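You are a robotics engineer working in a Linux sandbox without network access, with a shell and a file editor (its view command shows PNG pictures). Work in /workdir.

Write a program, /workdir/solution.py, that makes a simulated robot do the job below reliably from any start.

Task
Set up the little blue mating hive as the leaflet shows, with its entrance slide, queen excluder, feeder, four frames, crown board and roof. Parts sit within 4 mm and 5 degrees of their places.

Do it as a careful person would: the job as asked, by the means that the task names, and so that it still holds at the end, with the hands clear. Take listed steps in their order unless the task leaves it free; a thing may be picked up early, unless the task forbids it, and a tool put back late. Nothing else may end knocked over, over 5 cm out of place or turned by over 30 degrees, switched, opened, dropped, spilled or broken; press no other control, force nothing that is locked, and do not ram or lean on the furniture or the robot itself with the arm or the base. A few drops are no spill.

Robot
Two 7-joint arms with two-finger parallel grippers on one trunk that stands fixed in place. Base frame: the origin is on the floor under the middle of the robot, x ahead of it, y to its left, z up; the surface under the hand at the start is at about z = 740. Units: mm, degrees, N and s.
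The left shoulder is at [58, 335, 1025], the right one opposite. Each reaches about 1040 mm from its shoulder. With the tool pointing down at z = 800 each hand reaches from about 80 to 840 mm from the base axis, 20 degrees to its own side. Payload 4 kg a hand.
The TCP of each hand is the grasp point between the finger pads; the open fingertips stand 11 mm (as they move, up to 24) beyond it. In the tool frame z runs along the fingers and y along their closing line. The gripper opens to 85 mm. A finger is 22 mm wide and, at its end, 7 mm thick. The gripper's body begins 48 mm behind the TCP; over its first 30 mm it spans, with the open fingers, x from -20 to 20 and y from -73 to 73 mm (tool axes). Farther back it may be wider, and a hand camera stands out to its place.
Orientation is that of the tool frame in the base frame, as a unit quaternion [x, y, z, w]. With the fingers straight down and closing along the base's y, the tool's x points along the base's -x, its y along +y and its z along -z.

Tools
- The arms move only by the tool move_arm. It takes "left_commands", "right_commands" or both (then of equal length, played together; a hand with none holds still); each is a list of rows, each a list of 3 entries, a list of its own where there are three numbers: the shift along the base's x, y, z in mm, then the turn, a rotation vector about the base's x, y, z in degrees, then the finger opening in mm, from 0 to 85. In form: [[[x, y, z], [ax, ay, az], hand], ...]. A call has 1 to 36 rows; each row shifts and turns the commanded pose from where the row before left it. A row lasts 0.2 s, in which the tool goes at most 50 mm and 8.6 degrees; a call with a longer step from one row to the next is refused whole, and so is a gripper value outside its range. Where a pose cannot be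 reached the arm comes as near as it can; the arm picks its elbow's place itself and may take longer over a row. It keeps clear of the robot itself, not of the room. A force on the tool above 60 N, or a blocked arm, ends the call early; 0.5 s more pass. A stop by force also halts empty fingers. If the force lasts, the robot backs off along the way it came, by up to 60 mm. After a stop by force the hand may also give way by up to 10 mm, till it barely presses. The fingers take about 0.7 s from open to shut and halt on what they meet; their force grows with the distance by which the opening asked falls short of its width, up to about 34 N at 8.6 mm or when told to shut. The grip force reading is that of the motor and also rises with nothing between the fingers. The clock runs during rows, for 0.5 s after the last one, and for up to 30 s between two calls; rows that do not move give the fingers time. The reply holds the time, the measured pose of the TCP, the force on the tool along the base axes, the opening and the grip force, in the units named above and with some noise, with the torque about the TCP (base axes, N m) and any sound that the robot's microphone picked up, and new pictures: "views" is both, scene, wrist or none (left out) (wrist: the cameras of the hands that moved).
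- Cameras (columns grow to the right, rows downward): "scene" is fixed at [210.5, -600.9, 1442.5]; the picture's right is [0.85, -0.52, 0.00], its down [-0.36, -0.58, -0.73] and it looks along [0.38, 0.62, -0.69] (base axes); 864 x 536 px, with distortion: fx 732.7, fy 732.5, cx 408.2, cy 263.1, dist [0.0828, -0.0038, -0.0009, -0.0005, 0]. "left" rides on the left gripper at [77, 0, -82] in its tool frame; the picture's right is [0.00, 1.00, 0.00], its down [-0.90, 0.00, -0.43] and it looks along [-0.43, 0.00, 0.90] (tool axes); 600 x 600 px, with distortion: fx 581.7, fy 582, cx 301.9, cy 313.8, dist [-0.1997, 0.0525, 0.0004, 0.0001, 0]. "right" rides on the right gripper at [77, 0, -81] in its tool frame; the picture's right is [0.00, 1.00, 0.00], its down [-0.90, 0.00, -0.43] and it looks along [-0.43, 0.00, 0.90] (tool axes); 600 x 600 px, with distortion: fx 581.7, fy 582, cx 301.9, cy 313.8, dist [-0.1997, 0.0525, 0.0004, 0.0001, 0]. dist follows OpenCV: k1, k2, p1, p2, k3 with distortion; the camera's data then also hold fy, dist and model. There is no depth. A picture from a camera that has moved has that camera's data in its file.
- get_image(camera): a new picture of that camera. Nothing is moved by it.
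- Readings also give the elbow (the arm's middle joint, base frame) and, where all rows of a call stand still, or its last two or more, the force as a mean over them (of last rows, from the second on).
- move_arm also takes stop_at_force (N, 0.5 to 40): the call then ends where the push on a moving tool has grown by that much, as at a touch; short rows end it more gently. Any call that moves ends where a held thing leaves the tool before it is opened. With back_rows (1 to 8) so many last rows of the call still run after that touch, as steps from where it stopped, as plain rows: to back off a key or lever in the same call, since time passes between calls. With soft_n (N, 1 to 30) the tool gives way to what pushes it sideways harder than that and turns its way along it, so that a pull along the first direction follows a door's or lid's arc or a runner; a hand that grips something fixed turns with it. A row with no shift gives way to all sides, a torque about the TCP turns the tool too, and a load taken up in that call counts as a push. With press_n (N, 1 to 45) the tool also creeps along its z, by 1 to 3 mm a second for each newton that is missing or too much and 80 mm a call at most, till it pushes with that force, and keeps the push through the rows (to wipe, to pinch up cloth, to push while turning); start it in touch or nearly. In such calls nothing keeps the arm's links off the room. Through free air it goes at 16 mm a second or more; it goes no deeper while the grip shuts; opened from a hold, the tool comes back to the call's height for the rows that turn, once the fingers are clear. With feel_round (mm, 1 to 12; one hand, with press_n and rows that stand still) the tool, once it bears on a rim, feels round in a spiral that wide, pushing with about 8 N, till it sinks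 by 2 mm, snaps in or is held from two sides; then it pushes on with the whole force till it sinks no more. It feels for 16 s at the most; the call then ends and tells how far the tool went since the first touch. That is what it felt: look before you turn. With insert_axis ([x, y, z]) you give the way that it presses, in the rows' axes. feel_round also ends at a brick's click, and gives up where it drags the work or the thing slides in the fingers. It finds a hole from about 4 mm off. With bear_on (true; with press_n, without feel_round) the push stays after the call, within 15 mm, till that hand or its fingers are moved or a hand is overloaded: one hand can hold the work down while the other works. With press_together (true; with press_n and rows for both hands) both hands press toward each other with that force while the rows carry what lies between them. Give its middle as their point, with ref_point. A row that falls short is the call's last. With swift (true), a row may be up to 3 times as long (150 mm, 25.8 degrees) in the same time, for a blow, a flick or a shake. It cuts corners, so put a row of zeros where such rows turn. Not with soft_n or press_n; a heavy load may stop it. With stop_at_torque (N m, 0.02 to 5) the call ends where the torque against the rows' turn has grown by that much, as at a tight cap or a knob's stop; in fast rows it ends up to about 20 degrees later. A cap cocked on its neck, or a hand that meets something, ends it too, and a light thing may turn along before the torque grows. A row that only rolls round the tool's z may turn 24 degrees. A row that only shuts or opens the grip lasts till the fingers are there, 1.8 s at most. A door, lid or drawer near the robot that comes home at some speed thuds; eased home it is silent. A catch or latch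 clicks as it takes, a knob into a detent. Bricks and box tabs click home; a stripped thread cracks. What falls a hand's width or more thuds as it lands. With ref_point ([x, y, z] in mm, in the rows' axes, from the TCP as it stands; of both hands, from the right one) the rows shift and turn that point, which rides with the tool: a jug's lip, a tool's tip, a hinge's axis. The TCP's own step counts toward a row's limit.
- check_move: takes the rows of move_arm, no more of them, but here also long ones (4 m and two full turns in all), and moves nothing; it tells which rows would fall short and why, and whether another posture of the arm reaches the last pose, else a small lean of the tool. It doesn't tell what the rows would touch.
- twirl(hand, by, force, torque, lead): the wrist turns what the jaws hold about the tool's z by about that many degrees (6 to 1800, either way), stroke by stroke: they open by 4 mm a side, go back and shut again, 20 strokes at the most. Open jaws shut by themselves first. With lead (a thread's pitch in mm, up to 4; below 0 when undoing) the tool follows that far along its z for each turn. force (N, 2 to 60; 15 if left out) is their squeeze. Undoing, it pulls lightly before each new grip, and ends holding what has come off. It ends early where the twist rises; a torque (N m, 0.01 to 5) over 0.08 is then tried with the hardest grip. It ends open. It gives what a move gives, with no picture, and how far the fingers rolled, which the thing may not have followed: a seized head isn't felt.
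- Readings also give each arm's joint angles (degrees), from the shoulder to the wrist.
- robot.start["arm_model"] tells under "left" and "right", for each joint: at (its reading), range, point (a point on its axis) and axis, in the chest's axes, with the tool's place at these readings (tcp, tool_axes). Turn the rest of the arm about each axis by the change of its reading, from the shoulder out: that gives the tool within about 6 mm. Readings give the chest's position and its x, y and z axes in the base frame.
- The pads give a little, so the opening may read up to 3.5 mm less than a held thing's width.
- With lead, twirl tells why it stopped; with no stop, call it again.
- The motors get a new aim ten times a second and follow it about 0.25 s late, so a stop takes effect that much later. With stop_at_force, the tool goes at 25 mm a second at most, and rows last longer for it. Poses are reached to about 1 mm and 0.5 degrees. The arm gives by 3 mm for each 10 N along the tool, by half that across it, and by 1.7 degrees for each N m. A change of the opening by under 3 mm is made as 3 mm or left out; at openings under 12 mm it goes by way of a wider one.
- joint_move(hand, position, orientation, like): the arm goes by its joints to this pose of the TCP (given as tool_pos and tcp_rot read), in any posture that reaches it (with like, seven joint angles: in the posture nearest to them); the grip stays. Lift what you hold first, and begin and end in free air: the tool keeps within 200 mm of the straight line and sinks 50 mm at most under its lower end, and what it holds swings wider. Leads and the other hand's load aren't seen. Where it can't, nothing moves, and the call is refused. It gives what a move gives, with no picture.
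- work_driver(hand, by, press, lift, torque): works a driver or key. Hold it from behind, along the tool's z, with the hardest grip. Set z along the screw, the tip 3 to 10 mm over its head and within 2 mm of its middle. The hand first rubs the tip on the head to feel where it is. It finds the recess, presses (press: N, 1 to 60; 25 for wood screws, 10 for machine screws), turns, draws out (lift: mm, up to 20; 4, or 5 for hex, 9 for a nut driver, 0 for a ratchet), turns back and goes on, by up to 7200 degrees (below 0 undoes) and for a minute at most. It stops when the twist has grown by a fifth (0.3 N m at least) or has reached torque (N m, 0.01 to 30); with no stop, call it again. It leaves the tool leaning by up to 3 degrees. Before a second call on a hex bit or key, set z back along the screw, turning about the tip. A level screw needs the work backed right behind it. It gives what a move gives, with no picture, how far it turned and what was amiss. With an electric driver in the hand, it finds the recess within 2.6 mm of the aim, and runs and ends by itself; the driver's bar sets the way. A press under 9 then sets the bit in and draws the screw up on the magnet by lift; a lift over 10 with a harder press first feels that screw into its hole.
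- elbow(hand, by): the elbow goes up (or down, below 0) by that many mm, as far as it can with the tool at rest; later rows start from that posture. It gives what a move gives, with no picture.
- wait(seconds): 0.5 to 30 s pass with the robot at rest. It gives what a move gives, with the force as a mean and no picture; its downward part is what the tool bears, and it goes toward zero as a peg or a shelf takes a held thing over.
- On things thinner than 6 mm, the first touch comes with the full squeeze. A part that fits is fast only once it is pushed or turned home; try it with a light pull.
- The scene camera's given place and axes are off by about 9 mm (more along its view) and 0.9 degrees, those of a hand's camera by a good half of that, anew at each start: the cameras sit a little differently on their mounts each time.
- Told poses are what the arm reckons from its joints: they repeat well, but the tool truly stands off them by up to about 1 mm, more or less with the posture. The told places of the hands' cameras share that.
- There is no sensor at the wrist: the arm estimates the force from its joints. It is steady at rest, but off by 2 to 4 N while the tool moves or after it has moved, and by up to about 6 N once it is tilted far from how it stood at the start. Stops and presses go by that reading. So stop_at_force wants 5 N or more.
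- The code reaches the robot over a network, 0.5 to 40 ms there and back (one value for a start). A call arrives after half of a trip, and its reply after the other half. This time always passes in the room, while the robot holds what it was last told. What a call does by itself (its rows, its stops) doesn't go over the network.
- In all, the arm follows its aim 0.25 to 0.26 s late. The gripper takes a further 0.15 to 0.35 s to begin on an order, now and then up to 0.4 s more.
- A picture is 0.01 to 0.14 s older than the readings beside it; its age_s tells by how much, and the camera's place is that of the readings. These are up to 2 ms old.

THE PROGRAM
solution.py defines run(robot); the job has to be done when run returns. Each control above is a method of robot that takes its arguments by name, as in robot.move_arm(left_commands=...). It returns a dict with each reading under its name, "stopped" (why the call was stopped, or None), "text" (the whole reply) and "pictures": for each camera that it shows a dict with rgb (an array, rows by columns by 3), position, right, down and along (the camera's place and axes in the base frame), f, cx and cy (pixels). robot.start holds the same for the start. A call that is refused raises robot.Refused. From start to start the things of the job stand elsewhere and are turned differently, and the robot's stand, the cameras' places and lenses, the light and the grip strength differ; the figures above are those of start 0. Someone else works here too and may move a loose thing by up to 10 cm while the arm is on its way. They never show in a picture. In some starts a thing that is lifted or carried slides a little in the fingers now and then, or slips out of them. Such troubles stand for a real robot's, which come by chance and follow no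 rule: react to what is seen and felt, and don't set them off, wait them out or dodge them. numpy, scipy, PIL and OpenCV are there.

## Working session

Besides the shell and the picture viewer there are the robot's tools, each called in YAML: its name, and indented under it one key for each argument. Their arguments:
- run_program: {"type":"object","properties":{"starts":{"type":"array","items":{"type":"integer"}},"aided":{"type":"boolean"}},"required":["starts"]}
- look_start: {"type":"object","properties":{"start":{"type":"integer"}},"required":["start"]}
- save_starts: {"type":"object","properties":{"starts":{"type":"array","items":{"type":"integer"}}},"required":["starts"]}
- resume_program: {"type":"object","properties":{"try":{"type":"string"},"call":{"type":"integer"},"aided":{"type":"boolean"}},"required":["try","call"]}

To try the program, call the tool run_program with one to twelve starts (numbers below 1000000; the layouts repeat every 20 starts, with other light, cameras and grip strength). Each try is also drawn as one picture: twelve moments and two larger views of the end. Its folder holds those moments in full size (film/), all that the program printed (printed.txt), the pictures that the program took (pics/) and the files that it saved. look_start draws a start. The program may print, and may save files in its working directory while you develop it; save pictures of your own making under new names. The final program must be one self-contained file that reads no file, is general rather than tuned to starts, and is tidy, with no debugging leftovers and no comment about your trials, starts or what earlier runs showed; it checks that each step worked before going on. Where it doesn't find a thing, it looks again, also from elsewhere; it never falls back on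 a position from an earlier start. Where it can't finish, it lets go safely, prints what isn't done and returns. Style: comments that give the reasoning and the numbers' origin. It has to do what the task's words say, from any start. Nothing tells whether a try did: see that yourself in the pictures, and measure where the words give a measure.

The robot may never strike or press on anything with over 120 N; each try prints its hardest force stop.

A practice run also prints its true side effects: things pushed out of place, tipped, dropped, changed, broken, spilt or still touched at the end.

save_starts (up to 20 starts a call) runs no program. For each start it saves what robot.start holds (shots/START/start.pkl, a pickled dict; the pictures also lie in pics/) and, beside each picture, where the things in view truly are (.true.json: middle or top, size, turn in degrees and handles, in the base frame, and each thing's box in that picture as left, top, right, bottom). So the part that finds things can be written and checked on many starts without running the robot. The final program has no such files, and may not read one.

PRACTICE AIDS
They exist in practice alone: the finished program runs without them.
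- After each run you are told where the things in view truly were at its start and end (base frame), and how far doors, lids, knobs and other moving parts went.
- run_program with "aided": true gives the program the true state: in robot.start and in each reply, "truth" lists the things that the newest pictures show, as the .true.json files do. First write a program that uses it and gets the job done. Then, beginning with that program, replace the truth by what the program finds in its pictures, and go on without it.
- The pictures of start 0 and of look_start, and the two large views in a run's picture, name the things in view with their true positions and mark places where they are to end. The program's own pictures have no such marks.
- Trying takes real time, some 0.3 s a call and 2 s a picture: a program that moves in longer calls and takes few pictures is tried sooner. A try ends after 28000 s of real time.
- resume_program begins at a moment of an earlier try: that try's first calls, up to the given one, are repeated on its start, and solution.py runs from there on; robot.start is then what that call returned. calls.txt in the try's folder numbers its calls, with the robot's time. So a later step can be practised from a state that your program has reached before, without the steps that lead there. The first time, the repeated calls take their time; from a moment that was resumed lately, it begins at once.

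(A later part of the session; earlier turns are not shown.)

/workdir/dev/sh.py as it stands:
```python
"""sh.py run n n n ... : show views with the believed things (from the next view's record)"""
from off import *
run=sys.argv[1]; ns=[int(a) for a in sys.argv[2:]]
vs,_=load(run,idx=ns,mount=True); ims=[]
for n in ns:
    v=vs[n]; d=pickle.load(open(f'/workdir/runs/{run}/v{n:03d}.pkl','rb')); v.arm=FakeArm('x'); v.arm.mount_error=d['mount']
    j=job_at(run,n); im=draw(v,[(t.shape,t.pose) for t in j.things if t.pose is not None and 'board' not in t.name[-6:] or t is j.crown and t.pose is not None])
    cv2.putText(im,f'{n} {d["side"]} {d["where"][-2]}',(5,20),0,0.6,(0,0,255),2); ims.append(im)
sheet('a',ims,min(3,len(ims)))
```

run_program:
  starts: [114,115,116,117,118,119,120,121,122,123,124,125]

```text
start 114: the program ran to its end; ended at 598 s after 377 calls; force stops 0; side effects: none; picture: runs/035_start114/film.png
truly, at the start (base frame, mm): mating hive middle [659.0, 20.0, 801.0], turned -3.0 degrees; entrance slide middle [547.0, -323.0, 752.0], turned 49.0 degrees; queen excluder middle [648.0, -420.0, 796.0], turned -92.0 degrees; fondant feeder middle [512.0, -198.0, 796.0], turned 24.0 degrees; foundation frame middle [655.0, -209.0, 792.0], turned -92.0 degrees; foundation frame middle [653.0, -259.0, 792.0], turned -92.0 degrees; foundation frame middle [652.0, -309.0, 792.0], turned -92.0 degrees; foundation frame middle [650.0, -359.0, 792.0], turned -92.0 degrees; crown board middle [511.0, 299.0, 759.0], turned -97.0 degrees; hive roof middle [667.0, 278.0, 781.0], turned -97.0 degrees; mating hive parts board middle [595.0, 288.0, 744.0], turned -97.0 degrees; mating hive fittings board middle [587.0, -312.0, 758.0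], turned -92.0 degrees
truly, at the end (base frame, mm): mating hive middle [616.0, -1.0, 801.0], turned -90.0 degrees; entrance slide middle [558.0, 44.0, 787.0], turned -90.0 degrees; hive roof middle [628.0, -1.0, 871.0], turned -90.0 degrees; mating hive fittings board middle [587.0, -312.0, 758.0], turned -92.0 degrees; mating hive parts board middle [595.0, 288.0, 744.0], turned -97.0 degrees
The hive is set up.

start 115: the program ran to its end; ended at 1493 s after 537 calls; force stops 0; side effects: none; picture: runs/035_start115/film.png
truly, at the start (base frame, mm): mating hive middle [531.0, 90.0, 801.0], turned -103.0 degrees; entrance slide middle [354.0, -214.0, 752.0], turned -123.0 degrees; queen excluder middle [515.0, -328.0, 796.0], turned -89.0 degrees; fondant feeder middle [349.0, -109.0, 796.0], turned -157.0 degrees; foundation frame middle [511.0, -117.0, 792.0], turned -89.0 degrees; foundation frame middle [512.0, -167.0, 792.0], turned -89.0 degrees; foundation frame middle [513.0, -217.0, 792.0], turned -89.0 degrees; foundation frame middle [514.0, -267.0, 792.0], turned -89.0 degrees; crown board middle [367.0, 392.0, 759.0], turned -90.0 degrees; hive roof middle [524.0, 391.0, 781.0], turned -90.0 degrees; mating hive fittings board middle [448.0, -223.0, 758.0], turned -89.0 degrees; mating hive leaflet middle [781.0, -27.0, 873.0], turned -102.0 degrees; mating hive parts board middle [452.0, 391.0, 744.0], turned -90.0 degrees
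truly, at the end (base frame, mm): mating hive middle [475.0, 44.0, 801.0], turned -90.0 degrees; entrance slide middle [418.0, 90.0, 787.0], turned -90.0 degrees; queen excluder middle [487.0, 4.0, 800.0], turned -90.0 degrees; fondant feeder middle [486.0, -28.0, 800.0], turned -91.0 degrees; foundation frame middle [461.0, -75.0, 784.0], turned -91.0 degrees; foundation frame middle [512.0, -167.0, 792.0], turned -89.0 degrees; foundation frame middle [513.0, -217.0, 792.0], turned -89.0 degrees; foundation frame middle [514.0, -267.0, 792.0], turned -89.0 degrees; crown board middle [367.0, 392.0, 759.0], turned -90.0 degrees; hive roof middle [524.0, 391.0, 781.0], turned -90.0 degrees; mating hive parts board middle [452.0, 391.0, 744.0], turned -90.0 degrees; mating hive fittings board middle [448.0, -223.0, 758.0], turned -89.0 degrees
Trying again: the right arm was stopped: stopped in row 9 (right hand): the held thing left the tool; the comm
Trying again: the right arm was stopped: it fell short
Trying again: the right arm was stopped: it fell short
Trying again: the right arm was stopped: it fell short
Trying again: the right arm was stopped: it fell short
Trying again: the right arm was stopped: it fell short
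Trying again: the right arm was stopped: it fell short
Trying again: the right arm was stopped: it fell short
Trying again: the right arm was stopped: it fell short
Trying again: the right arm was stopped: it fell short
Trying again: the right arm was stopped: it fell short
Trying again: the right arm was stopped: it fell short
Stopped: the frame could not be put in its place. Not in place: frame, frame, frame, frame, crown board, roof

start 116: the program ran to its end; ended at 620 s after 375 calls; force stops 0; side effects: none; picture: runs/035_start116/film.png
truly, at the start (base frame, mm): mating hive middle [424.0, 38.0, 801.0], turned 53.0 degrees; entrance slide middle [415.0, -384.0, 750.0], turned 169.0 degrees; queen excluder middle [510.0, -371.0, 796.0], turned -90.0 degrees; fondant feeder middle [386.0, -211.0, 796.0], turned -19.0 degrees; foundation frame middle [510.0, -160.0, 792.0], turned -90.0 degrees; foundation frame middle [510.0, -210.0, 792.0], turned -90.0 degrees; foundation frame middle [510.0, -260.0, 792.0], turned -90.0 degrees; foundation frame middle [510.0, -310.0, 792.0], turned -90.0 degrees; crown board middle [346.0, 311.0, 759.0], turned 73.0 degrees; hive roof middle [517.0, 325.0, 781.0], turned -90.0 degrees; mating hive fittings board middle [445.0, -265.0, 758.0], turned -90.0 degrees; mating hive parts board middle [445.0, 325.0, 744.0], turned -90.0 degrees; mating hive leaflet middle [761.0, 83.0, 873.0], turned -91.0 degrees
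truly, at the end (base frame, mm): mating hive middle [474.0, 11.0, 801.0], turned -90.0 degrees; entrance slide middle [416.0, 57.0, 787.0], turned -90.0 degrees; hive roof middle [485.0, 11.0, 871.0], turned -90.0 degrees; mating hive parts board middle [445.0, 325.0, 744.0], turned -90.0 degrees; mating hive fittings board middle [445.0, -265.0, 758.0], turned -90.0 degrees
The hive is set up.

start 117: the program ran to its end; ended at 692 s after 434 calls; force stops 0; side effects: none; picture: runs/035_start117/film.png
truly, at the start (base frame, mm): mating hive middle [439.0, 86.0, 801.0], turned -95.0 degrees; entrance slide middle [350.0, -275.0, 769.0], turned -45.0 degrees; queen excluder middle [480.0, -324.0, 796.0], turned -89.0 degrees; fondant feeder middle [352.0, -101.0, 796.0], turned -63.0 degrees; foundation frame middle [477.0, -113.0, 792.0], turned -89.0 degrees; foundation frame middle [478.0, -163.0, 792.0], turned -89.0 degrees; foundation frame middle [478.0, -213.0, 792.0], turned -89.0 degrees; foundation frame middle [479.0, -263.0, 792.0], turned -89.0 degrees; crown board middle [364.0, 387.0, 759.0], turned -89.0 degrees; hive roof middle [521.0, 391.0, 781.0], turned -89.0 degrees; mating hive parts board middle [449.0, 389.0, 744.0], turned -89.0 degrees; mating hive fittings board middle [413.0, -219.0, 758.0], turned -89.0 degrees; mating hive leaflet middle [783.0, -14.0, 873.0], turned -85.0 degrees
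truly, at the end (base frame, mm): mating hive middle [439.0, 87.0, 801.0], turned -95.0 degrees; entrance slide middle [386.0, 138.0, 787.0], turned -95.0 degrees; hive roof middle [450.0, 86.0, 871.0], turned -95.0 degrees; mating hive parts board middle [449.0, 389.0, 744.0], turned -89.0 degrees; mating hive fittings board middle [413.0, -219.0, 758.0], turned -89.0 degrees
Trying again: the left arm was stopped: stopped in row 8 (left hand): the held thing left the tool; the comman
Trying again: lifting the crown board failed: stopped in row 4 (left hand): the held thing left the tool; the 
The hive is set up.

start 118: the program ran to its end; ended at 594 s after 377 calls; force stops 0; side effects: none; picture: runs/035_start118/film.png
truly, at the start (base frame, mm): mating hive middle [461.0, -39.0, 801.0], turned -15.0 degrees; entrance slide middle [451.0, -443.0, 749.0], turned 149.0 degrees; queen excluder middle [551.0, -413.0, 796.0], turned -95.0 degrees; fondant feeder middle [473.0, -208.0, 796.0], turned 170.0 degrees; foundation frame middle [569.0, -203.0, 792.0], turned -95.0 degrees; foundation frame middle [564.0, -252.0, 792.0], turned -95.0 degrees; foundation frame middle [560.0, -302.0, 792.0], turned -95.0 degrees; foundation frame middle [556.0, -352.0, 792.0], turned -95.0 degrees; crown board middle [418.0, 281.0, 759.0], turned -95.0 degrees; hive roof middle [575.0, 268.0, 781.0], turned -95.0 degrees; mating hive fittings board middle [495.0, -302.0, 758.0], turned -95.0 degrees; mating hive parts board middle [503.0, 274.0, 744.0], turned -95.0 degrees; mating hive leaflet middle [820.0, 76.0, 873.0], turned -98.0 degrees
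truly, at the end (base frame, mm): mating hive middle [525.0, 0.0, 801.0], turned -90.0 degrees; entrance slide middle [467.0, 45.0, 787.0], turned -90.0 degrees; hive roof middle [536.0, -2.0, 871.0], turned -89.0 degrees; mating hive fittings board middle [495.0, -302.0, 758.0], turned -95.0 degrees; mating hive parts board middle [503.0, 274.0, 744.0], turned -95.0 degrees
The hive is set up.

start 119: the program ran to its end; ended at 597 s after 380 calls; force stops 0; side effects: none; picture: runs/035_start119/film.png
truly, at the start (base frame, mm): mating hive middle [603.0, 105.0, 801.0], turned 151.0 degrees; entrance slide middle [513.0, -219.0, 752.0], turned 23.0 degrees; queen excluder middle [675.0, -323.0, 796.0], turned -89.0 degrees; fondant feeder middle [521.0, -95.0, 796.0], turned 40.0 degrees; foundation frame middle [670.0, -112.0, 792.0], turned -89.0 degrees; foundation frame middle [671.0, -162.0, 792.0], turned -89.0 degrees; foundation frame middle [672.0, -212.0, 792.0], turned -89.0 degrees; foundation frame middle [673.0, -262.0, 792.0], turned -89.0 degrees; crown board middle [515.0, 382.0, 759.0], turned -90.0 degrees; hive roof middle [659.0, 396.0, 781.0], turned -89.0 degrees; mating hive fittings board middle [607.0, -219.0, 758.0], turned -89.0 degrees; mating hive parts board middle [587.0, 396.0, 744.0], turned -89.0 degrees
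truly, at the end (base frame, mm): hive roof middle [584.0, 109.0, 871.0], turned -89.0 degrees; mating hive fittings board middle [607.0, -219.0, 758.0], turned -89.0 degrees
The hive is set up.

start 120: the program ran to its end; ended at 795 s after 462 calls; force stops 0; side effects: none; picture: runs/035_start120/film.png
truly, at the start (base frame, mm): mating hive middle [614.0, 82.0, 801.0], turned 98.0 degrees; entrance slide middle [524.0, -292.0, 752.0], turned -16.0 degrees; queen excluder middle [625.0, -321.0, 796.0], turned -88.0 degrees; fondant feeder middle [468.0, -94.0, 796.0], turned -174.0 degrees; foundation frame middle [616.0, -110.0, 792.0], turned -88.0 degrees; foundation frame middle [618.0, -160.0, 792.0], turned -88.0 degrees; foundation frame middle [620.0, -209.0, 792.0], turned -88.0 degrees; foundation frame middle [622.0, -259.0, 792.0], turned -88.0 degrees; crown board middle [449.0, 395.0, 759.0], turned -93.0 degrees; hive roof middle [606.0, 386.0, 781.0], turned -93.0 degrees; mating hive parts board middle [534.0, 390.0, 744.0], turned -93.0 degrees; mating hive fittings board middle [556.0, -217.0, 758.0], turned -88.0 degrees
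truly, at the end (base frame, mm): mating hive middle [573.0, 88.0, 801.0], turned -91.0 degrees; hive roof middle [583.0, 86.0, 871.0], turned -91.0 degrees; mating hive parts board middle [534.0, 390.0, 744.0], turned -93.0 degrees; mating hive fittings board middle [556.0, -217.0, 758.0], turned -88.0 degrees
The hive is set up.

start 121: the program ran to its end; ended at 630 s after 375 calls; force stops 0; side effects: none; picture: runs/035_start121/film.png
truly, at the start (base frame, mm): mating hive middle [581.0, 149.0, 801.0], turned 98.0 degrees; entrance slide middle [431.0, -289.0, 747.0], turned -79.0 degrees; queen excluder middle [623.0, -286.0, 796.0], turned -88.0 degrees; fondant feeder middle [491.0, -98.0, 796.0], turned -151.0 degrees; foundation frame middle [618.0, -75.0, 792.0], turned -88.0 degrees; foundation frame middle [619.0, -125.0, 792.0], turned -88.0 degrees; foundation frame middle [620.0, -175.0, 792.0], turned -88.0 degrees; foundation frame middle [622.0, -225.0, 792.0], turned -88.0 degrees; crown board middle [456.0, 448.0, 759.0], turned -95.0 degrees; hive roof middle [613.0, 434.0, 781.0], turned -95.0 degrees; mating hive fittings board middle [556.0, -181.0, 758.0], turned -88.0 degrees; mating hive parts board middle [541.0, 441.0, 744.0], turned -95.0 degrees
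truly, at the end (base frame, mm): hive roof middle [543.0, 99.0, 871.0], turned -89.0 degrees; mating hive parts board middle [541.0, 441.0, 744.0], turned -95.0 degrees; mating hive fittings board middle [556.0, -182.0, 758.0], turned -89.0 degrees
The hive is set up.

start 122: the program ran to its end; ended at 588 s after 377 calls; force stops 0; side effects: none; picture: runs/035_start122/film.png
truly, at the start (base frame, mm): mating hive middle [596.0, -29.0, 801.0], turned -95.0 degrees; entrance slide middle [402.0, -334.0, 761.0], turned -56.0 degrees; queen excluder middle [551.0, -422.0, 796.0], turned -91.0 degrees; fondant feeder middle [418.0, -254.0, 796.0], turned -91.0 degrees; foundation frame middle [554.0, -211.0, 792.0], turned -91.0 degrees; foundation frame middle [553.0, -261.0, 792.0], turned -91.0 degrees; foundation frame middle [553.0, -311.0, 792.0], turned -91.0 degrees; foundation frame middle [552.0, -361.0, 792.0], turned -91.0 degrees; crown board middle [396.0, 243.0, 759.0], turned -88.0 degrees; hive roof middle [553.0, 247.0, 781.0], turned -88.0 degrees; mating hive fittings board middle [488.0, -315.0, 758.0], turned -91.0 degrees; mating hive parts board middle [481.0, 245.0, 744.0], turned -88.0 degrees
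truly, at the end (base frame, mm): mating hive middle [515.0, -22.0, 801.0], turned -90.0 degrees; entrance slide middle [457.0, 23.0, 787.0], turned -90.0 degrees; hive roof middle [525.0, -22.0, 871.0], turned -90.0 degrees; mating hive fittings board middle [488.0, -315.0, 758.0], turned -91.0 degrees; mating hive parts board middle [481.0, 245.0, 744.0], turned -88.0 degrees
The hive is set up.

start 123: the program ran to its end; ended at 1636 s after 585 calls; force stops 0; side effects: none; picture: runs/035_start123/film.png
truly, at the start (base frame, mm): mating hive middle [526.0, 26.0, 801.0], turned 162.0 degrees; entrance slide middle [446.0, -264.0, 752.0], turned 32.0 degrees; queen excluder middle [546.0, -380.0, 796.0], turned -94.0 degrees; fondant feeder middle [396.0, -172.0, 796.0], turned 73.0 degrees; foundation frame middle [561.0, -169.0, 792.0], turned -94.0 degrees; foundation frame middle [557.0, -219.0, 792.0], turned -94.0 degrees; foundation frame middle [554.0, -269.0, 792.0], turned -94.0 degrees; foundation frame middle [551.0, -319.0, 792.0], turned -94.0 degrees; crown board middle [412.0, 330.0, 759.0], turned -83.0 degrees; hive roof middle [568.0, 348.0, 781.0], turned -83.0 degrees; mating hive fittings board middle [489.0, -269.0, 758.0], turned -94.0 degrees; mating hive parts board middle [496.0, 340.0, 744.0], turned -83.0 degrees
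truly, at the end (base frame, mm): mating hive middle [519.0, 19.0, 801.0], turned -91.0 degrees; queen excluder middle [506.0, -127.0, 791.0], turned -109.0 degrees; fondant feeder middle [457.0, -230.0, 796.0], turned 66.0 degrees; foundation frame middle [562.0, -183.0, 792.0], turned -94.0 degrees; foundation frame middle [558.0, -219.0, 792.0], turned -94.0 degrees; foundation frame middle [554.0, -269.0, 792.0], turned -94.0 degrees; foundation frame middle [551.0, -319.0, 792.0], turned -94.0 degrees; hive roof middle [568.0, 348.0, 781.0], turned -83.0 degrees; mating hive parts board middle [496.0, 340.0, 744.0], turned -83.0 degrees; mating hive fittings board middle [489.0, -269.0, 758.0], turned -94.0 degrees
Trying again: the right arm was stopped: stopped in row 25 (right hand): the held thing left the tool; the com
Trying again: the right arm was stopped: it fell short
Trying again: the right arm was stopped: it fell short
Trying again: the right arm was stopped: it fell short
Trying again: the queen excluder is not where it was
Trying again: no grip was found for the queen excluder
Trying again: the grip on the queen excluder failed: the fingers did not get over its edges
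Trying again: no grip was found for the queen excluder
Stopped: the queen excluder could not be put in its place. Not in place: queen excluder, feeder, frame, frame, frame, frame, crown board, roof

start 124: the program ran to its end; ended at 612 s after 372 calls; force stops 0; side effects: none; picture: runs/035_start124/film.png
truly, at the start (base frame, mm): mating hive middle [617.0, -17.0, 801.0], turned 172.0 degrees; entrance slide middle [494.0, -433.0, 752.0], turned -92.0 degrees; queen excluder middle [611.0, -402.0, 796.0], turned -88.0 degrees; fondant feeder middle [493.0, -227.0, 796.0], turned 177.0 degrees; foundation frame middle [603.0, -191.0, 792.0], turned -88.0 degrees; foundation frame middle [605.0, -241.0, 792.0], turned -88.0 degrees; foundation frame middle [607.0, -291.0, 792.0], turned -88.0 degrees; foundation frame middle [609.0, -341.0, 792.0], turned -88.0 degrees; crown board middle [460.0, 275.0, 759.0], turned -90.0 degrees; hive roof middle [617.0, 275.0, 781.0], turned -90.0 degrees; mating hive parts board middle [545.0, 275.0, 744.0], turned -90.0 degrees; mating hive fittings board middle [542.0, -299.0, 758.0], turned -88.0 degrees; mating hive leaflet middle [854.0, -122.0, 873.0], turned -88.0 degrees
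truly, at the end (base frame, mm): mating hive middle [573.0, -1.0, 801.0], turned -90.0 degrees; entrance slide middle [515.0, 44.0, 787.0], turned -90.0 degrees; hive roof middle [584.0, -3.0, 871.0], turned -90.0 degrees; mating hive fittings board middle [542.0, -299.0, 758.0], turned -88.0 degrees; mating hive parts board middle [545.0, 275.0, 744.0], turned -90.0 degrees
The hive is set up.

start 125: the program ran to its end; ended at 621 s after 393 calls; force stops 0; side effects: none; picture: runs/035_start125/film.png
truly, at the start (base frame, mm): mating hive middle [456.0, 0.0, 801.0], turned -34.0 degrees; entrance slide middle [420.0, -326.0, 752.0], turned -46.0 degrees; queen excluder middle [510.0, -421.0, 796.0], turned -90.0 degrees; fondant feeder middle [400.0, -186.0, 796.0], turned -34.0 degrees; foundation frame middle [510.0, -210.0, 792.0], turned -90.0 degrees; foundation frame middle [510.0, -260.0, 792.0], turned -90.0 degrees; foundation frame middle [510.0, -310.0, 792.0], turned -90.0 degrees; foundation frame middle [510.0, -360.0, 792.0], turned -90.0 degrees; crown board middle [359.0, 285.0, 759.0], turned -92.0 degrees; hive roof middle [516.0, 280.0, 781.0], turned -92.0 degrees; mating hive fittings board middle [445.0, -315.0, 758.0], turned -90.0 degrees; mating hive parts board middle [444.0, 282.0, 744.0], turned -92.0 degrees; mating hive leaflet middle [784.0, -14.0, 873.0], turned -99.0 degrees
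truly, at the end (base frame, mm): mating hive middle [501.0, -4.0, 801.0], turned -90.0 degrees; entrance slide middle [444.0, 40.0, 787.0], turned -90.0 degrees; hive roof middle [513.0, -6.0, 871.0], turned -89.0 degrees; mating hive fittings board middle [445.0, -315.0, 758.0], turned -90.0 degrees; mating hive parts board middle [444.0, 282.0, 744.0], turned -92.0 degrees
The frame stopped 3 mm short; lining it up again.
The hive is set up.
```

```bash
cd /workdir/runs; n=$(grep -n "held thing left" 035_start115/log.txt | head -1 | cut -d: -f1); sed -n "$n,+32p" 035_start115/log.txt | cut -c1-260
```

```text
[198 368s] STOP right stopped in row 9 (right hand): the held thing left the tool; the commanded pose is now the measured one [-0.3  0.1  1.3] ['go', 'travel', '_move']
[198 368s] TEXT heard: thud
[198 368s] PRINT Trying again: the right arm was stopped: stopped in row 9 (right hand): the held thing left the tool; the commanded pose is now the measured one
[205 382s]     OK  frame (511.7 -166.6 747.7 y-89.1 l0.1) 0.88/0.99 moved [-0.2  2.3 -0.4] [ 0.3  0.1 -0.3] v44 take_stock
[205 382s] find frame
[211 398s]     no  frame (498.5 -57.1 875.8 y-86.7 l9.2) 0.41/0.45 moved [ 3.  -4.1  0. ] [5.4 8.6 1.6] v47 find
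[211 398s]     OK  frame (505.1 -75.8 778.2 y88.3 l81.2) 0.94/0.92 moved [ 21.1   4.  -97.6] [  -2.5 -116.6  133.3] v47 find
[217 442s]     OK  frame (504.5 -74.5 777.3 y88.8 l80.8) 0.95/0.92 moved [1.3 1.  0.5] [ 0.4 -0.6 -0.4] v50 confirm
[217 442s] check_seat frame SEATED=False [(array([-193.9,  -21.1,   16.3]), array([-80.8,  -0.3,  -0.7]))] 84.8cpu
[217 442s] choose_grip frame right grip[66] w16 at [  0.   14.1 105.2] z[0.0, 0.34, -0.94] lean 61 0.3cpu
[220 465s] SHORT right [ 0.8 -0.1  5. ] [58.2, 44.4, -36.3, 138.5, 90.9, 85.6, 175.5] (array([ 84.7,  38.1,   0. , 141.2,  94.2,  60.8, 180. ]), np.float64(-4.993384574525095)) ['take', 'pick', 'go', 'travel']
[221 466s] SHORT right [ -0.1   0.3 -61.7] [58.1, 44.2, -36.5, 138.4, 90.7, 85.5, 175.8] (array([  84.8,   24.7,    0. ,  137.5,   82.8,   61.9, -168. ]), np.float64(6.97635173243691)) ['take', 'pick', 'go', 'travel']
[222 483s] swing_to right True 0.0cpu
[223 485s] SHORT right [-0.4  0.4 12.1] [81.3, 34.9, -4.6, 140.7, 91.8, 63.6, -175.2] (array([  84.7,   36.9,    0. ,  141.2,   93.5,   60.7, -178.5]), np.float64(-3.515597225820329)) ['take', 'pick', 'go', 'travel']
[223 485s] PRINT Trying again: the right arm was stopped: it fell short
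[230 503s]     OK  frame (511.3 -166.6 747.8 y-89.1 l0.2) 0.88/1.00 moved [ 0.1 -0.4  0.1] [-0.1  0.1 -0. ] v53 take_stock
[230 503s] find frame
[236 519s]     OK  frame (504.6 -74.8 777.3 y88.7 l81.0) 0.97/0.98 moved [-0.4 -0.1 -0.1] [-0.2  0.1  0.2] v56 find
[242 536s] swing_to right True 0.0cpu
[244 537s]     OK  frame (504.4 -75.4 777.6 y88.9 l80.8) 0.87/0.96 moved [-0.5 -0.3  0.2] [ 0.2 -0.1 -0.1] v59 confirm
[244 537s] check_seat frame SEATED=False [(array([-194.8,  -21. ,   16.6]), array([-80.8,  -0.2,  -0.6]))] 5.1cpu
[244 537s] choose_grip frame right grip[66] w16 at [  0.   14.1 105.2] z[0.0, 0.34, -0.94] lean 61 0.2cpu
[247 562s] SHORT right [-0.2  1.   5.5] [67.6, 40.2, -23.1, 139.3, 91.2, 75.7, 175.5] (array([ 84.7,  38.2,   0. , 141.4,  94.2,  60.8, 180. ]), np.float64(-4.966363317027827)) ['take', 'pick', 'go', 'travel']
[248 563s] SHORT right [  0.2  -0.7 -60.8] [76.0, 37.8, -11.6, 139.6, 91.1, 68.0, 175.7] (array([  85. ,   24.5,    0. ,  137.9,   83.2,   61.7, -168. ]), np.float64(6.97660512417275)) ['take', 'pick', 'go', 'travel']
[249 580s] swing_to right True 0.0cpu
[250 582s] SHORT right [-0.5  0.4 11.2] [75.9, 35.6, -11.8, 140.6, 91.7, 67.6, -175.3] (array([  84.7,   36.9,    0. ,  141.3,   93.5,   60.7, -178.5]), np.float64(-3.5216501918544054)) ['take', 'pick', 'go', 'travel']
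[250 582s] PRINT Trying again: the right arm was stopped: it fell short
[258 602s]     OK  frame (510.9 -166.3 746.6 y-88.9 l0.1) 0.88/0.99 moved [-0.3 -0.4 -1.2] [ 0.  -0.1  0.2] v62 take_stock
[258 602s] find frame
[262 616s] swing_to right True 0.0cpu
[266 620s]     OK  frame (504.5 -75.0 777.2 y88.7 l80.9) 0.96/0.97 moved [ 0.4  0.4 -0.1] [-0.1  0.2  0. ] v65 find
[272 635s]     OK  frame (504.2 -74.6 776.2 y88.9 l80.8) 0.96/0.97 moved [0.4 1.  0.1] [ 0.1 -0.2 -0.2] v68 confirm
[272 635s] check_seat frame SEATED=False [(array([-194. ,  -20.8,   15.2]), array([-80.8,  -0.3,  -0.7]))] 2.9cpu
```

```bash
cd /workdir/runs; n=$(grep -n "held thing left" 035_start123/log.txt | head -1 | cut -d: -f1); sed -n "$n,\$p" 035_start123/log.txt | grep -v "take_stock\| no  \|find queen\|swing_to\|check_seat\|find$\|spot$" | sed 's/moved \[.*\] v/v/; s/the force on the tool.*as far along as//' | cut -c1-200 | head -110
```

```text
[133 285s] STOP right stopped in row 25 (right hand): the held thing left the tool; the commanded pose is now the measured one [-0.2 -0.7  1.4] ['go', 'travel', '_move']
[133 285s] PRINT Trying again: the right arm was stopped: stopped in row 25 (right hand): the held thing left the tool; the commanded pose is now the measured one
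[149 355s]     OK  queen excluder (497.9 -93.9 826.4 y72.3 l131.5) 0.94/0.94 v37 confirm
[149 355s] choose_grip None 3.8cpu
[149 355s] choose_push right [ 408.2 -101.2  782. ] -> [ 431.4 -107.4  782. ] 5.8cpu
[153 371s]     OK  queen excluder (517.6 -165.1 763.5 y70.1 l48.1) 0.87/0.81 v38 last_look
[173 415s]     OK  queen excluder (521.8 -163.3 762.3 y71.1 l49.3) 0.94/0.96 v44 confirm
[173 415s] choose_grip None 3.5cpu
[173 415s] choose_push None 3.2cpu
[173 415s] choose_grip None 1.8cpu
[175 432s]     OK  feeder (396.8 -171.7 748.2 y72.5 l0.2) 0.95/0.63 v45 last_look
[183 440s] shut_on feeder opening 10.1 F[ 2.  -1.7  3. ] 0.0cpu
[186 444s] SHORT right [0.4 0.4 9.5] [-13.5, 30.1, -38.0, 113.6, 26.3, 44.8, 32.7] (array([ 13.9,  25.6,   0. , 115.1,   0.1,  39.4,  58.4]), np.float64(27.397512158985165)) ['loosen', 'set_aside', 'g
[186 444s] PRINT Trying again: the right arm was stopped: it fell short
[188 446s] SHORT right [1.  0.9 5.3] [-13.0, 30.3, -37.5, 114.1, 26.9, 43.7, 32.0] (array([ 14. ,  25.4,   0. , 115.5,   0.2,  38.8,  58.3]), np.float64(26.80340908439569)) ['recover', 'set_aside', 'g
[188 446s] PRINT Trying again: the right arm was stopped: it fell short
[189 448s] SHORT right [ 1.3  0.9 -5. ] [-13.1, 30.4, -37.5, 114.1, 26.7, 43.7, 32.2] (array([ 14.1,  24. ,   0. , 115.2,   0.4,  40.2,  58.1]), np.float64(28.222730921492754)) ['recover', 'set_aside'
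[190 450s] STOP right stopped in row 7 (right hand): the held thing left the tool; the commanded pose is now the measured one [ 0.4 -0.6 -0.2] ['go', 'travel', '_move']
[190 450s] TEXT heard: thud
[193 456s] SHORT right [ 1.4  0.7 15.9] [13.3, 23.4, -1.2, 114.8, 1.7, 40.9, 56.7] (array([ 14.1,  25.2,   0. , 115.9,   0.4,  38.4,  58.1]), np.float64(26.386549126241604)) ['recover', 'set_aside', '
[193 456s] PRINT Trying again: the right arm was stopped: it fell short
[195 461s] SHORT right [ -2.2  -0.2 -16.2] [22.8, 26.6, -13.0, 73.6, 5.8, 81.2, 74.1] (array([30.8, 25.2,  0. , 71.9, -0. , 82.9, 78.8]), np.float64(34.11083923692934)) ['look', 'take_viewpoint', 'go'
[215 508s]     OK  queen excluder (521.7 -163.2 762.3 y71.2 l49.3) 0.92/0.94 v54 confirm
[215 508s] find feeder
[227 539s]     OK  feeder (456.9 -229.7 748.5 y65.8 l0.3) 0.96/0.71 v60 confirm
[227 539s] find frame
[239 571s]     OK  frame (562.3 -168.7 748.9 y-94.0 l18.3) 0.92/0.97 v66 confirm
[245 585s] find feeder
[257 615s]     OK  feeder (456.7 -229.7 748.5 y65.8 l0.3) 0.96/0.71 v75 confirm
[257 615s] choose_grip None 3.8cpu
[257 615s] choose_push right [ 606.9 -127.8  781.8] -> [ 582.9 -127.8  781.8] 13.5cpu
[261 640s]     OK  queen excluder (522.1 -162.9 763.4 y69.7 l49.9) 0.89/0.96 v76 last_look
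[282 684s]     OK  queen excluder (513.4 -163.5 760.6 y73.7 l48.8) 0.96/0.97 v82 confirm
[282 684s] choose_grip None 3.8cpu
[282 684s] choose_push None 15.1cpu
[282 684s] choose_grip None 1.9cpu
[282 684s] choose_push left [ 433.9 -109.3  782.7] -> [ 457.1 -115.5  782.7] 14.8cpu
[286 722s]     OK  queen excluder (513.2 -162.8 761.7 y74.9 l47.6) 0.70/0.98 v83 last_look
[306 768s]     OK  queen excluder (518.9 -162.2 760.5 y69.1 l43.7) 0.96/0.97 v89 confirm
[306 768s] choose_grip None 4.1cpu
[306 768s] choose_push right [ 344.1 -129.   776. ] -> [ 358.1 -129.   776. ] 9.2cpu
[310 788s] PRINT Trying again: the queen excluder is not where it was
[328 835s]     OK  queen excluder (519.0 -162.3 760.7 y69.1 l43.7) 0.97/0.97 v99 confirm
[328 835s] choose_grip None 3.8cpu
[328 835s] choose_push right [ 344.2 -129.1  776.1] -> [ 358.2 -129.1  776.1] 7.9cpu
[350 893s]     OK  queen excluder (519.1 -162.0 760.7 y69.1 l43.6) 0.96/0.97 v106 confirm
[350 893s] choose_grip None 3.9cpu
[350 893s] choose_push right [ 632.  -160.9  782.8] -> [ 618.5 -157.3  782.8] 8.5cpu
[375 958s]     OK  queen excluder (517.6 -163.3 761.3 y72.2 l49.2) 0.96/0.95 v113 confirm
[375 958s] choose_grip None 4.1cpu
[375 958s] choose_push right [ 583.3 -127.6  782.6] -> [ 569.3 -127.6  782.6] 18.6cpu
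[379 986s]     OK  queen excluder (516.9 -162.6 761.1 y72.3 l48.5) 0.91/0.77 v114 last_look
[399 1029s]     OK  queen excluder (517.8 -163.4 761.3 y72.3 l49.1) 0.96/0.98 v120 confirm
[399 1029s] choose_grip None 4.0cpu
[399 1029s] choose_push None 18.8cpu
[399 1029s] choose_grip None 2.1cpu
[399 1029s] choose_push right [ 435.4 -127.7  781.7] -> [ 449.4 -127.7  781.7] 18.8cpu
[403 1065s]     OK  queen excluder (517.2 -163.4 761.3 y72.5 l49.0) 0.91/0.97 v121 last_look
[421 1102s]     OK  queen excluder (519.8 -162.8 761.4 y70.2 l46.8) 0.96/0.97 v127 confirm
[421 1102s] choose_grip None 3.8cpu
[421 1102s] choose_push None 12.5cpu
[421 1102s] choose_grip None 2.1cpu
[421 1102s] choose_push None 22.3cpu
[421 1102s] PRINT Trying again: no grip was found for the queen excluder
[441 1179s]     OK  queen excluder (519.8 -162.9 761.4 y70.2 l46.8) 0.97/0.96 v136 confirm
[441 1179s] choose_grip None 3.6cpu
[441 1179s] choose_push left [ 451.  -128.2  784.2] -> [ 465.  -128.2  784.2] 8.1cpu
[446 1202s]     OK  queen excluder (520.0 -161.9 762.7 y71.5 l45.7) 0.91/0.98 v137 last_look
[465 1244s]     OK  queen excluder (527.1 -163.5 764.9 y76.3 l48.4) 0.97/0.99 v143 confirm
[465 1244s] meeting (366.8 -142.0 833.6 y97.2 l57.3) grip[14] w3 at [ 0.   0.  90.6] z[0.0, 0.0, -1.0] 0.3cpu
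[465 1244s] choose_grip queen excluder right grip[756] w86 at [-12.2   0.   78. ] z[1.0, 0.0, 0.0] lean 45 3.8cpu
[469 1259s]     OK  queen excluder (526.9 -163.8 764.4 y76.4 l48.6) 0.92/0.98 v144 last_look
[497 1324s] PRINT Trying again: the grip on the queen excluder failed: the fingers did not get over its edges
[515 1370s]     OK  queen excluder (525.3 -163.4 763.2 y67.3 l52.4) 0.97/0.98 v153 confirm
[515 1370s] choose_grip None 3.6cpu
[515 1370s] choose_push right [ 458.6 -141.   781.7] -> [ 481.7 -134.8  781.7] 68.0cpu
[519 1404s]     OK  queen excluder (524.6 -163.3 761.8 y67.0 l51.6) 0.80/0.95 v154 last_look
[538 1447s]     OK  queen excluder (539.2 -163.1 769.5 y59.2 l55.4) 0.79/0.99 v160 confirm
[538 1447s] choose_grip None 3.4cpu
[538 1447s] choose_push right [ 618.5 -151.   781.7] -> [ 576.  -139.7  781.7] 63.0cpu
[542 1482s]     OK  queen excluder (539.4 -163.0 769.5 y59.4 l55.4) 0.86/0.89 v161 last_look
[562 1525s]     OK  queen excluder (515.3 -163.5 760.7 y71.0 l51.9) 0.97/0.98 v167 confirm
[562 1525s] choose_grip None 4.0cpu
[562 1525s] choose_push None 81.4cpu
[562 1525s] choose_grip None 2.0cpu
[562 1525s] choose_push right [372.7 -90.3 774.5] -> [386.3 -93.9 774.5] 86.4cpu
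[584 1602s]     OK  queen excluder (515.7 -163.8 760.8 y71.1 l51.8) 0.96/0.98 v174 confirm
[584 1602s] choose_grip None 3.7cpu
[584 1602s] choose_push None 79.3cpu
[584 1602s] choose_grip None 2.0cpu
[584 1602s] choose_push None 107.6cpu
[584 1602s] PRINT Trying again: no grip was found for the queen excluder
[584 1602s] PRINT Stopped: the queen excluder could not be put in its place. Not in place: queen excluder, feeder, frame, frame, frame, frame, crown board, roof
```

```bash
cd /workdir/runs; grep -A1 "^18[2-9] \|^19[0-7] " 035_start123/moves.txt | cut -c1-230; sed -n '186,197p' 035_start123/calls.txt | cut -c1-900
```

```text
182 t438.7 right [ 396.7 -171.6  841. ] J[0, 31, -35, 116, 27, 41, 21] dJ35 F[ 1.7 -1.8  2.7] open 32.3 jaw 32 ['pinch', 'feel_to', '_move']  
183 t439.9 right [ 396.7 -171.5  841.1] J[0, 31, -35, 116, 27, 41, 21] dJ35 F[ 2.  -1.7  3. ] open 10.1 jaw 0 ['pinch', 'grip', '_move']  
184 t441.2 right [ 396.3 -172.2  872. ] J[-3, 28, -38, 114, 24, 46, 24] dJ38 F[-0.6 -0.1 -1.3] open 10.1 jaw 0 ['loosen', 'take', '_move']  
      err [-0.4 -0.7  0.9] 0.1deg
185 t443.3 right [ 429.6 -238.3  860.8] J[-14, 30, -38, 113, 26, 45, 33] dJ38 F[0.7 0.7 1.8] open 10.1 jaw 0 ['go', 'travel', '_move']  
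186 t444.0 right [ 429.6 -238.2  860.8] J[-14, 30, -38, 114, 26, 45, 33] dJ38 F[-4.  -2.  26.2] open 10.1 jaw 0 ['go', 'travel', '_move']  
      err [0.4 0.4 9.5] 0.4deg
187 t445.8 right [ 429.7 -238.1  860.7] J[-13, 30, -38, 114, 26, 45, 33] dJ38 F[-3.2 -1.5 22.7] open 10.1 jaw 0 ['go', 'travel', '_move']  
      err [ 0.8  0.5 -0.7] 0.2deg
188 t446.5 right [ 429.9 -237.7  856.7] J[-13, 30, -38, 114, 27, 44, 32] dJ38 F[-2.6 -2.7 33. ] open 10.1 jaw 0 ['go', 'travel', '_move']  
      err [1.  0.9 5.3] 0.3deg
189 t448.3 right [ 430.  -237.7  856.7] J[-13, 30, -38, 114, 27, 44, 32] dJ38 F[ 1.8  1.1 20.4] open 10.1 jaw 0 ['go', 'travel', '_move']  
      err [ 1.3  0.9 -5. ] 0.2deg
190 t450.2 right [ 426.  -239.5 1014.8] J[-22, 16, -46, 99, 12, 70, 46] dJ46 F[ 0.4 -0.6 -0.2] open 0.0 jaw 0 ['go', 'travel', '_move'] stopped in row 7 (right hand): the held thing left the tool; the commanded pose is now the mea
      err [ -4.   -1.8 -13.8] 0.4deg
191 t452.9 right [ 428.9 -238.7 1028.6] J[13, 11, -1, 98, 0, 71, 59] dJ1 F[ 0.7 -0.3  0.1] open 0.0 jaw 0 ['go', 'travel', 'g']  
192 t454.4 right [ 427.8 -238.6  968.2] J[13, 14, -1, 106, 1, 60, 58] dJ1 F[ 0.2 -0.1  3.7] open 0.0 jaw 0 ['go', 'travel', '_move']  
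      err [-0.9 -0.  -0.5] 0.1deg
193 t456.1 right [ 430.1 -237.9  867.6] J[13, 23, -1, 115, 2, 41, 57] dJ1 F[-6.1 -2.7 36.1] open 0.0 jaw 0 ['go', 'travel', '_move']  
      err [ 1.4  0.7 15.9] 0.5deg
194 t458.8 right [ 430.8 -238.   868.5] J[13, 23, -1, 115, 2, 41, 57] dJ1 F[ 0.7 -2.   3.6] open 9.7 jaw 10 ['recover', 'grip', '_move']  
      err [ 0.7 -0.1  0.9] 0.1deg
195 t460.9 right [ 480.   -78.8 1040.7] J[23, 27, -13, 74, 6, 81, 74] dJ13 F[ 0.3 -2.4 -0.3] open 84.8 jaw 85.0 ['go', 'travel', '_move']  
      err [ -2.2  -0.2 -16.2] 0.7deg
196 t461.6 right [ 480.   -78.8 1040.7] J[23, 26, -13, 74, 6, 81, 74] dJ13 F[ 0.1 -2.6  0.1] open 84.8 jaw 85.0 ['go', 'travel', '_move']  
197 t462.9 right [ 482.1  -78.7 1057.3] J[31, 25, 0, 72, 0, 83, 79] dJ0 F[-0.3  0.2  0.3] open 85.3 jaw 85.0 ['go', 'travel', 'g']  
198 t463.8 right [ 482.4  -78.9 1056.9] J[30, 25, 0, 72, 0, 83, 79] dJ0 F[-1.3  0.1  0.2] open 85.3 jaw 85.0 ['go', 'travel', '_move']  
186 444.0 s move_arm
187 445.8 s move_arm
188 446.5 s move_arm
189 448.3 s move_arm
190 450.2 s move_arm
191 452.9 s joint_move
192 454.4 s move_arm
193 456.1 s move_arm
194 458.8 s move_arm
195 460.9 s move_arm
196 461.6 s move_arm
197 462.9 s joint_move
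```

```bash
cd /workdir/dev; python3 sh.py 035_start123 42 43 44
```

```text
(no output)
```

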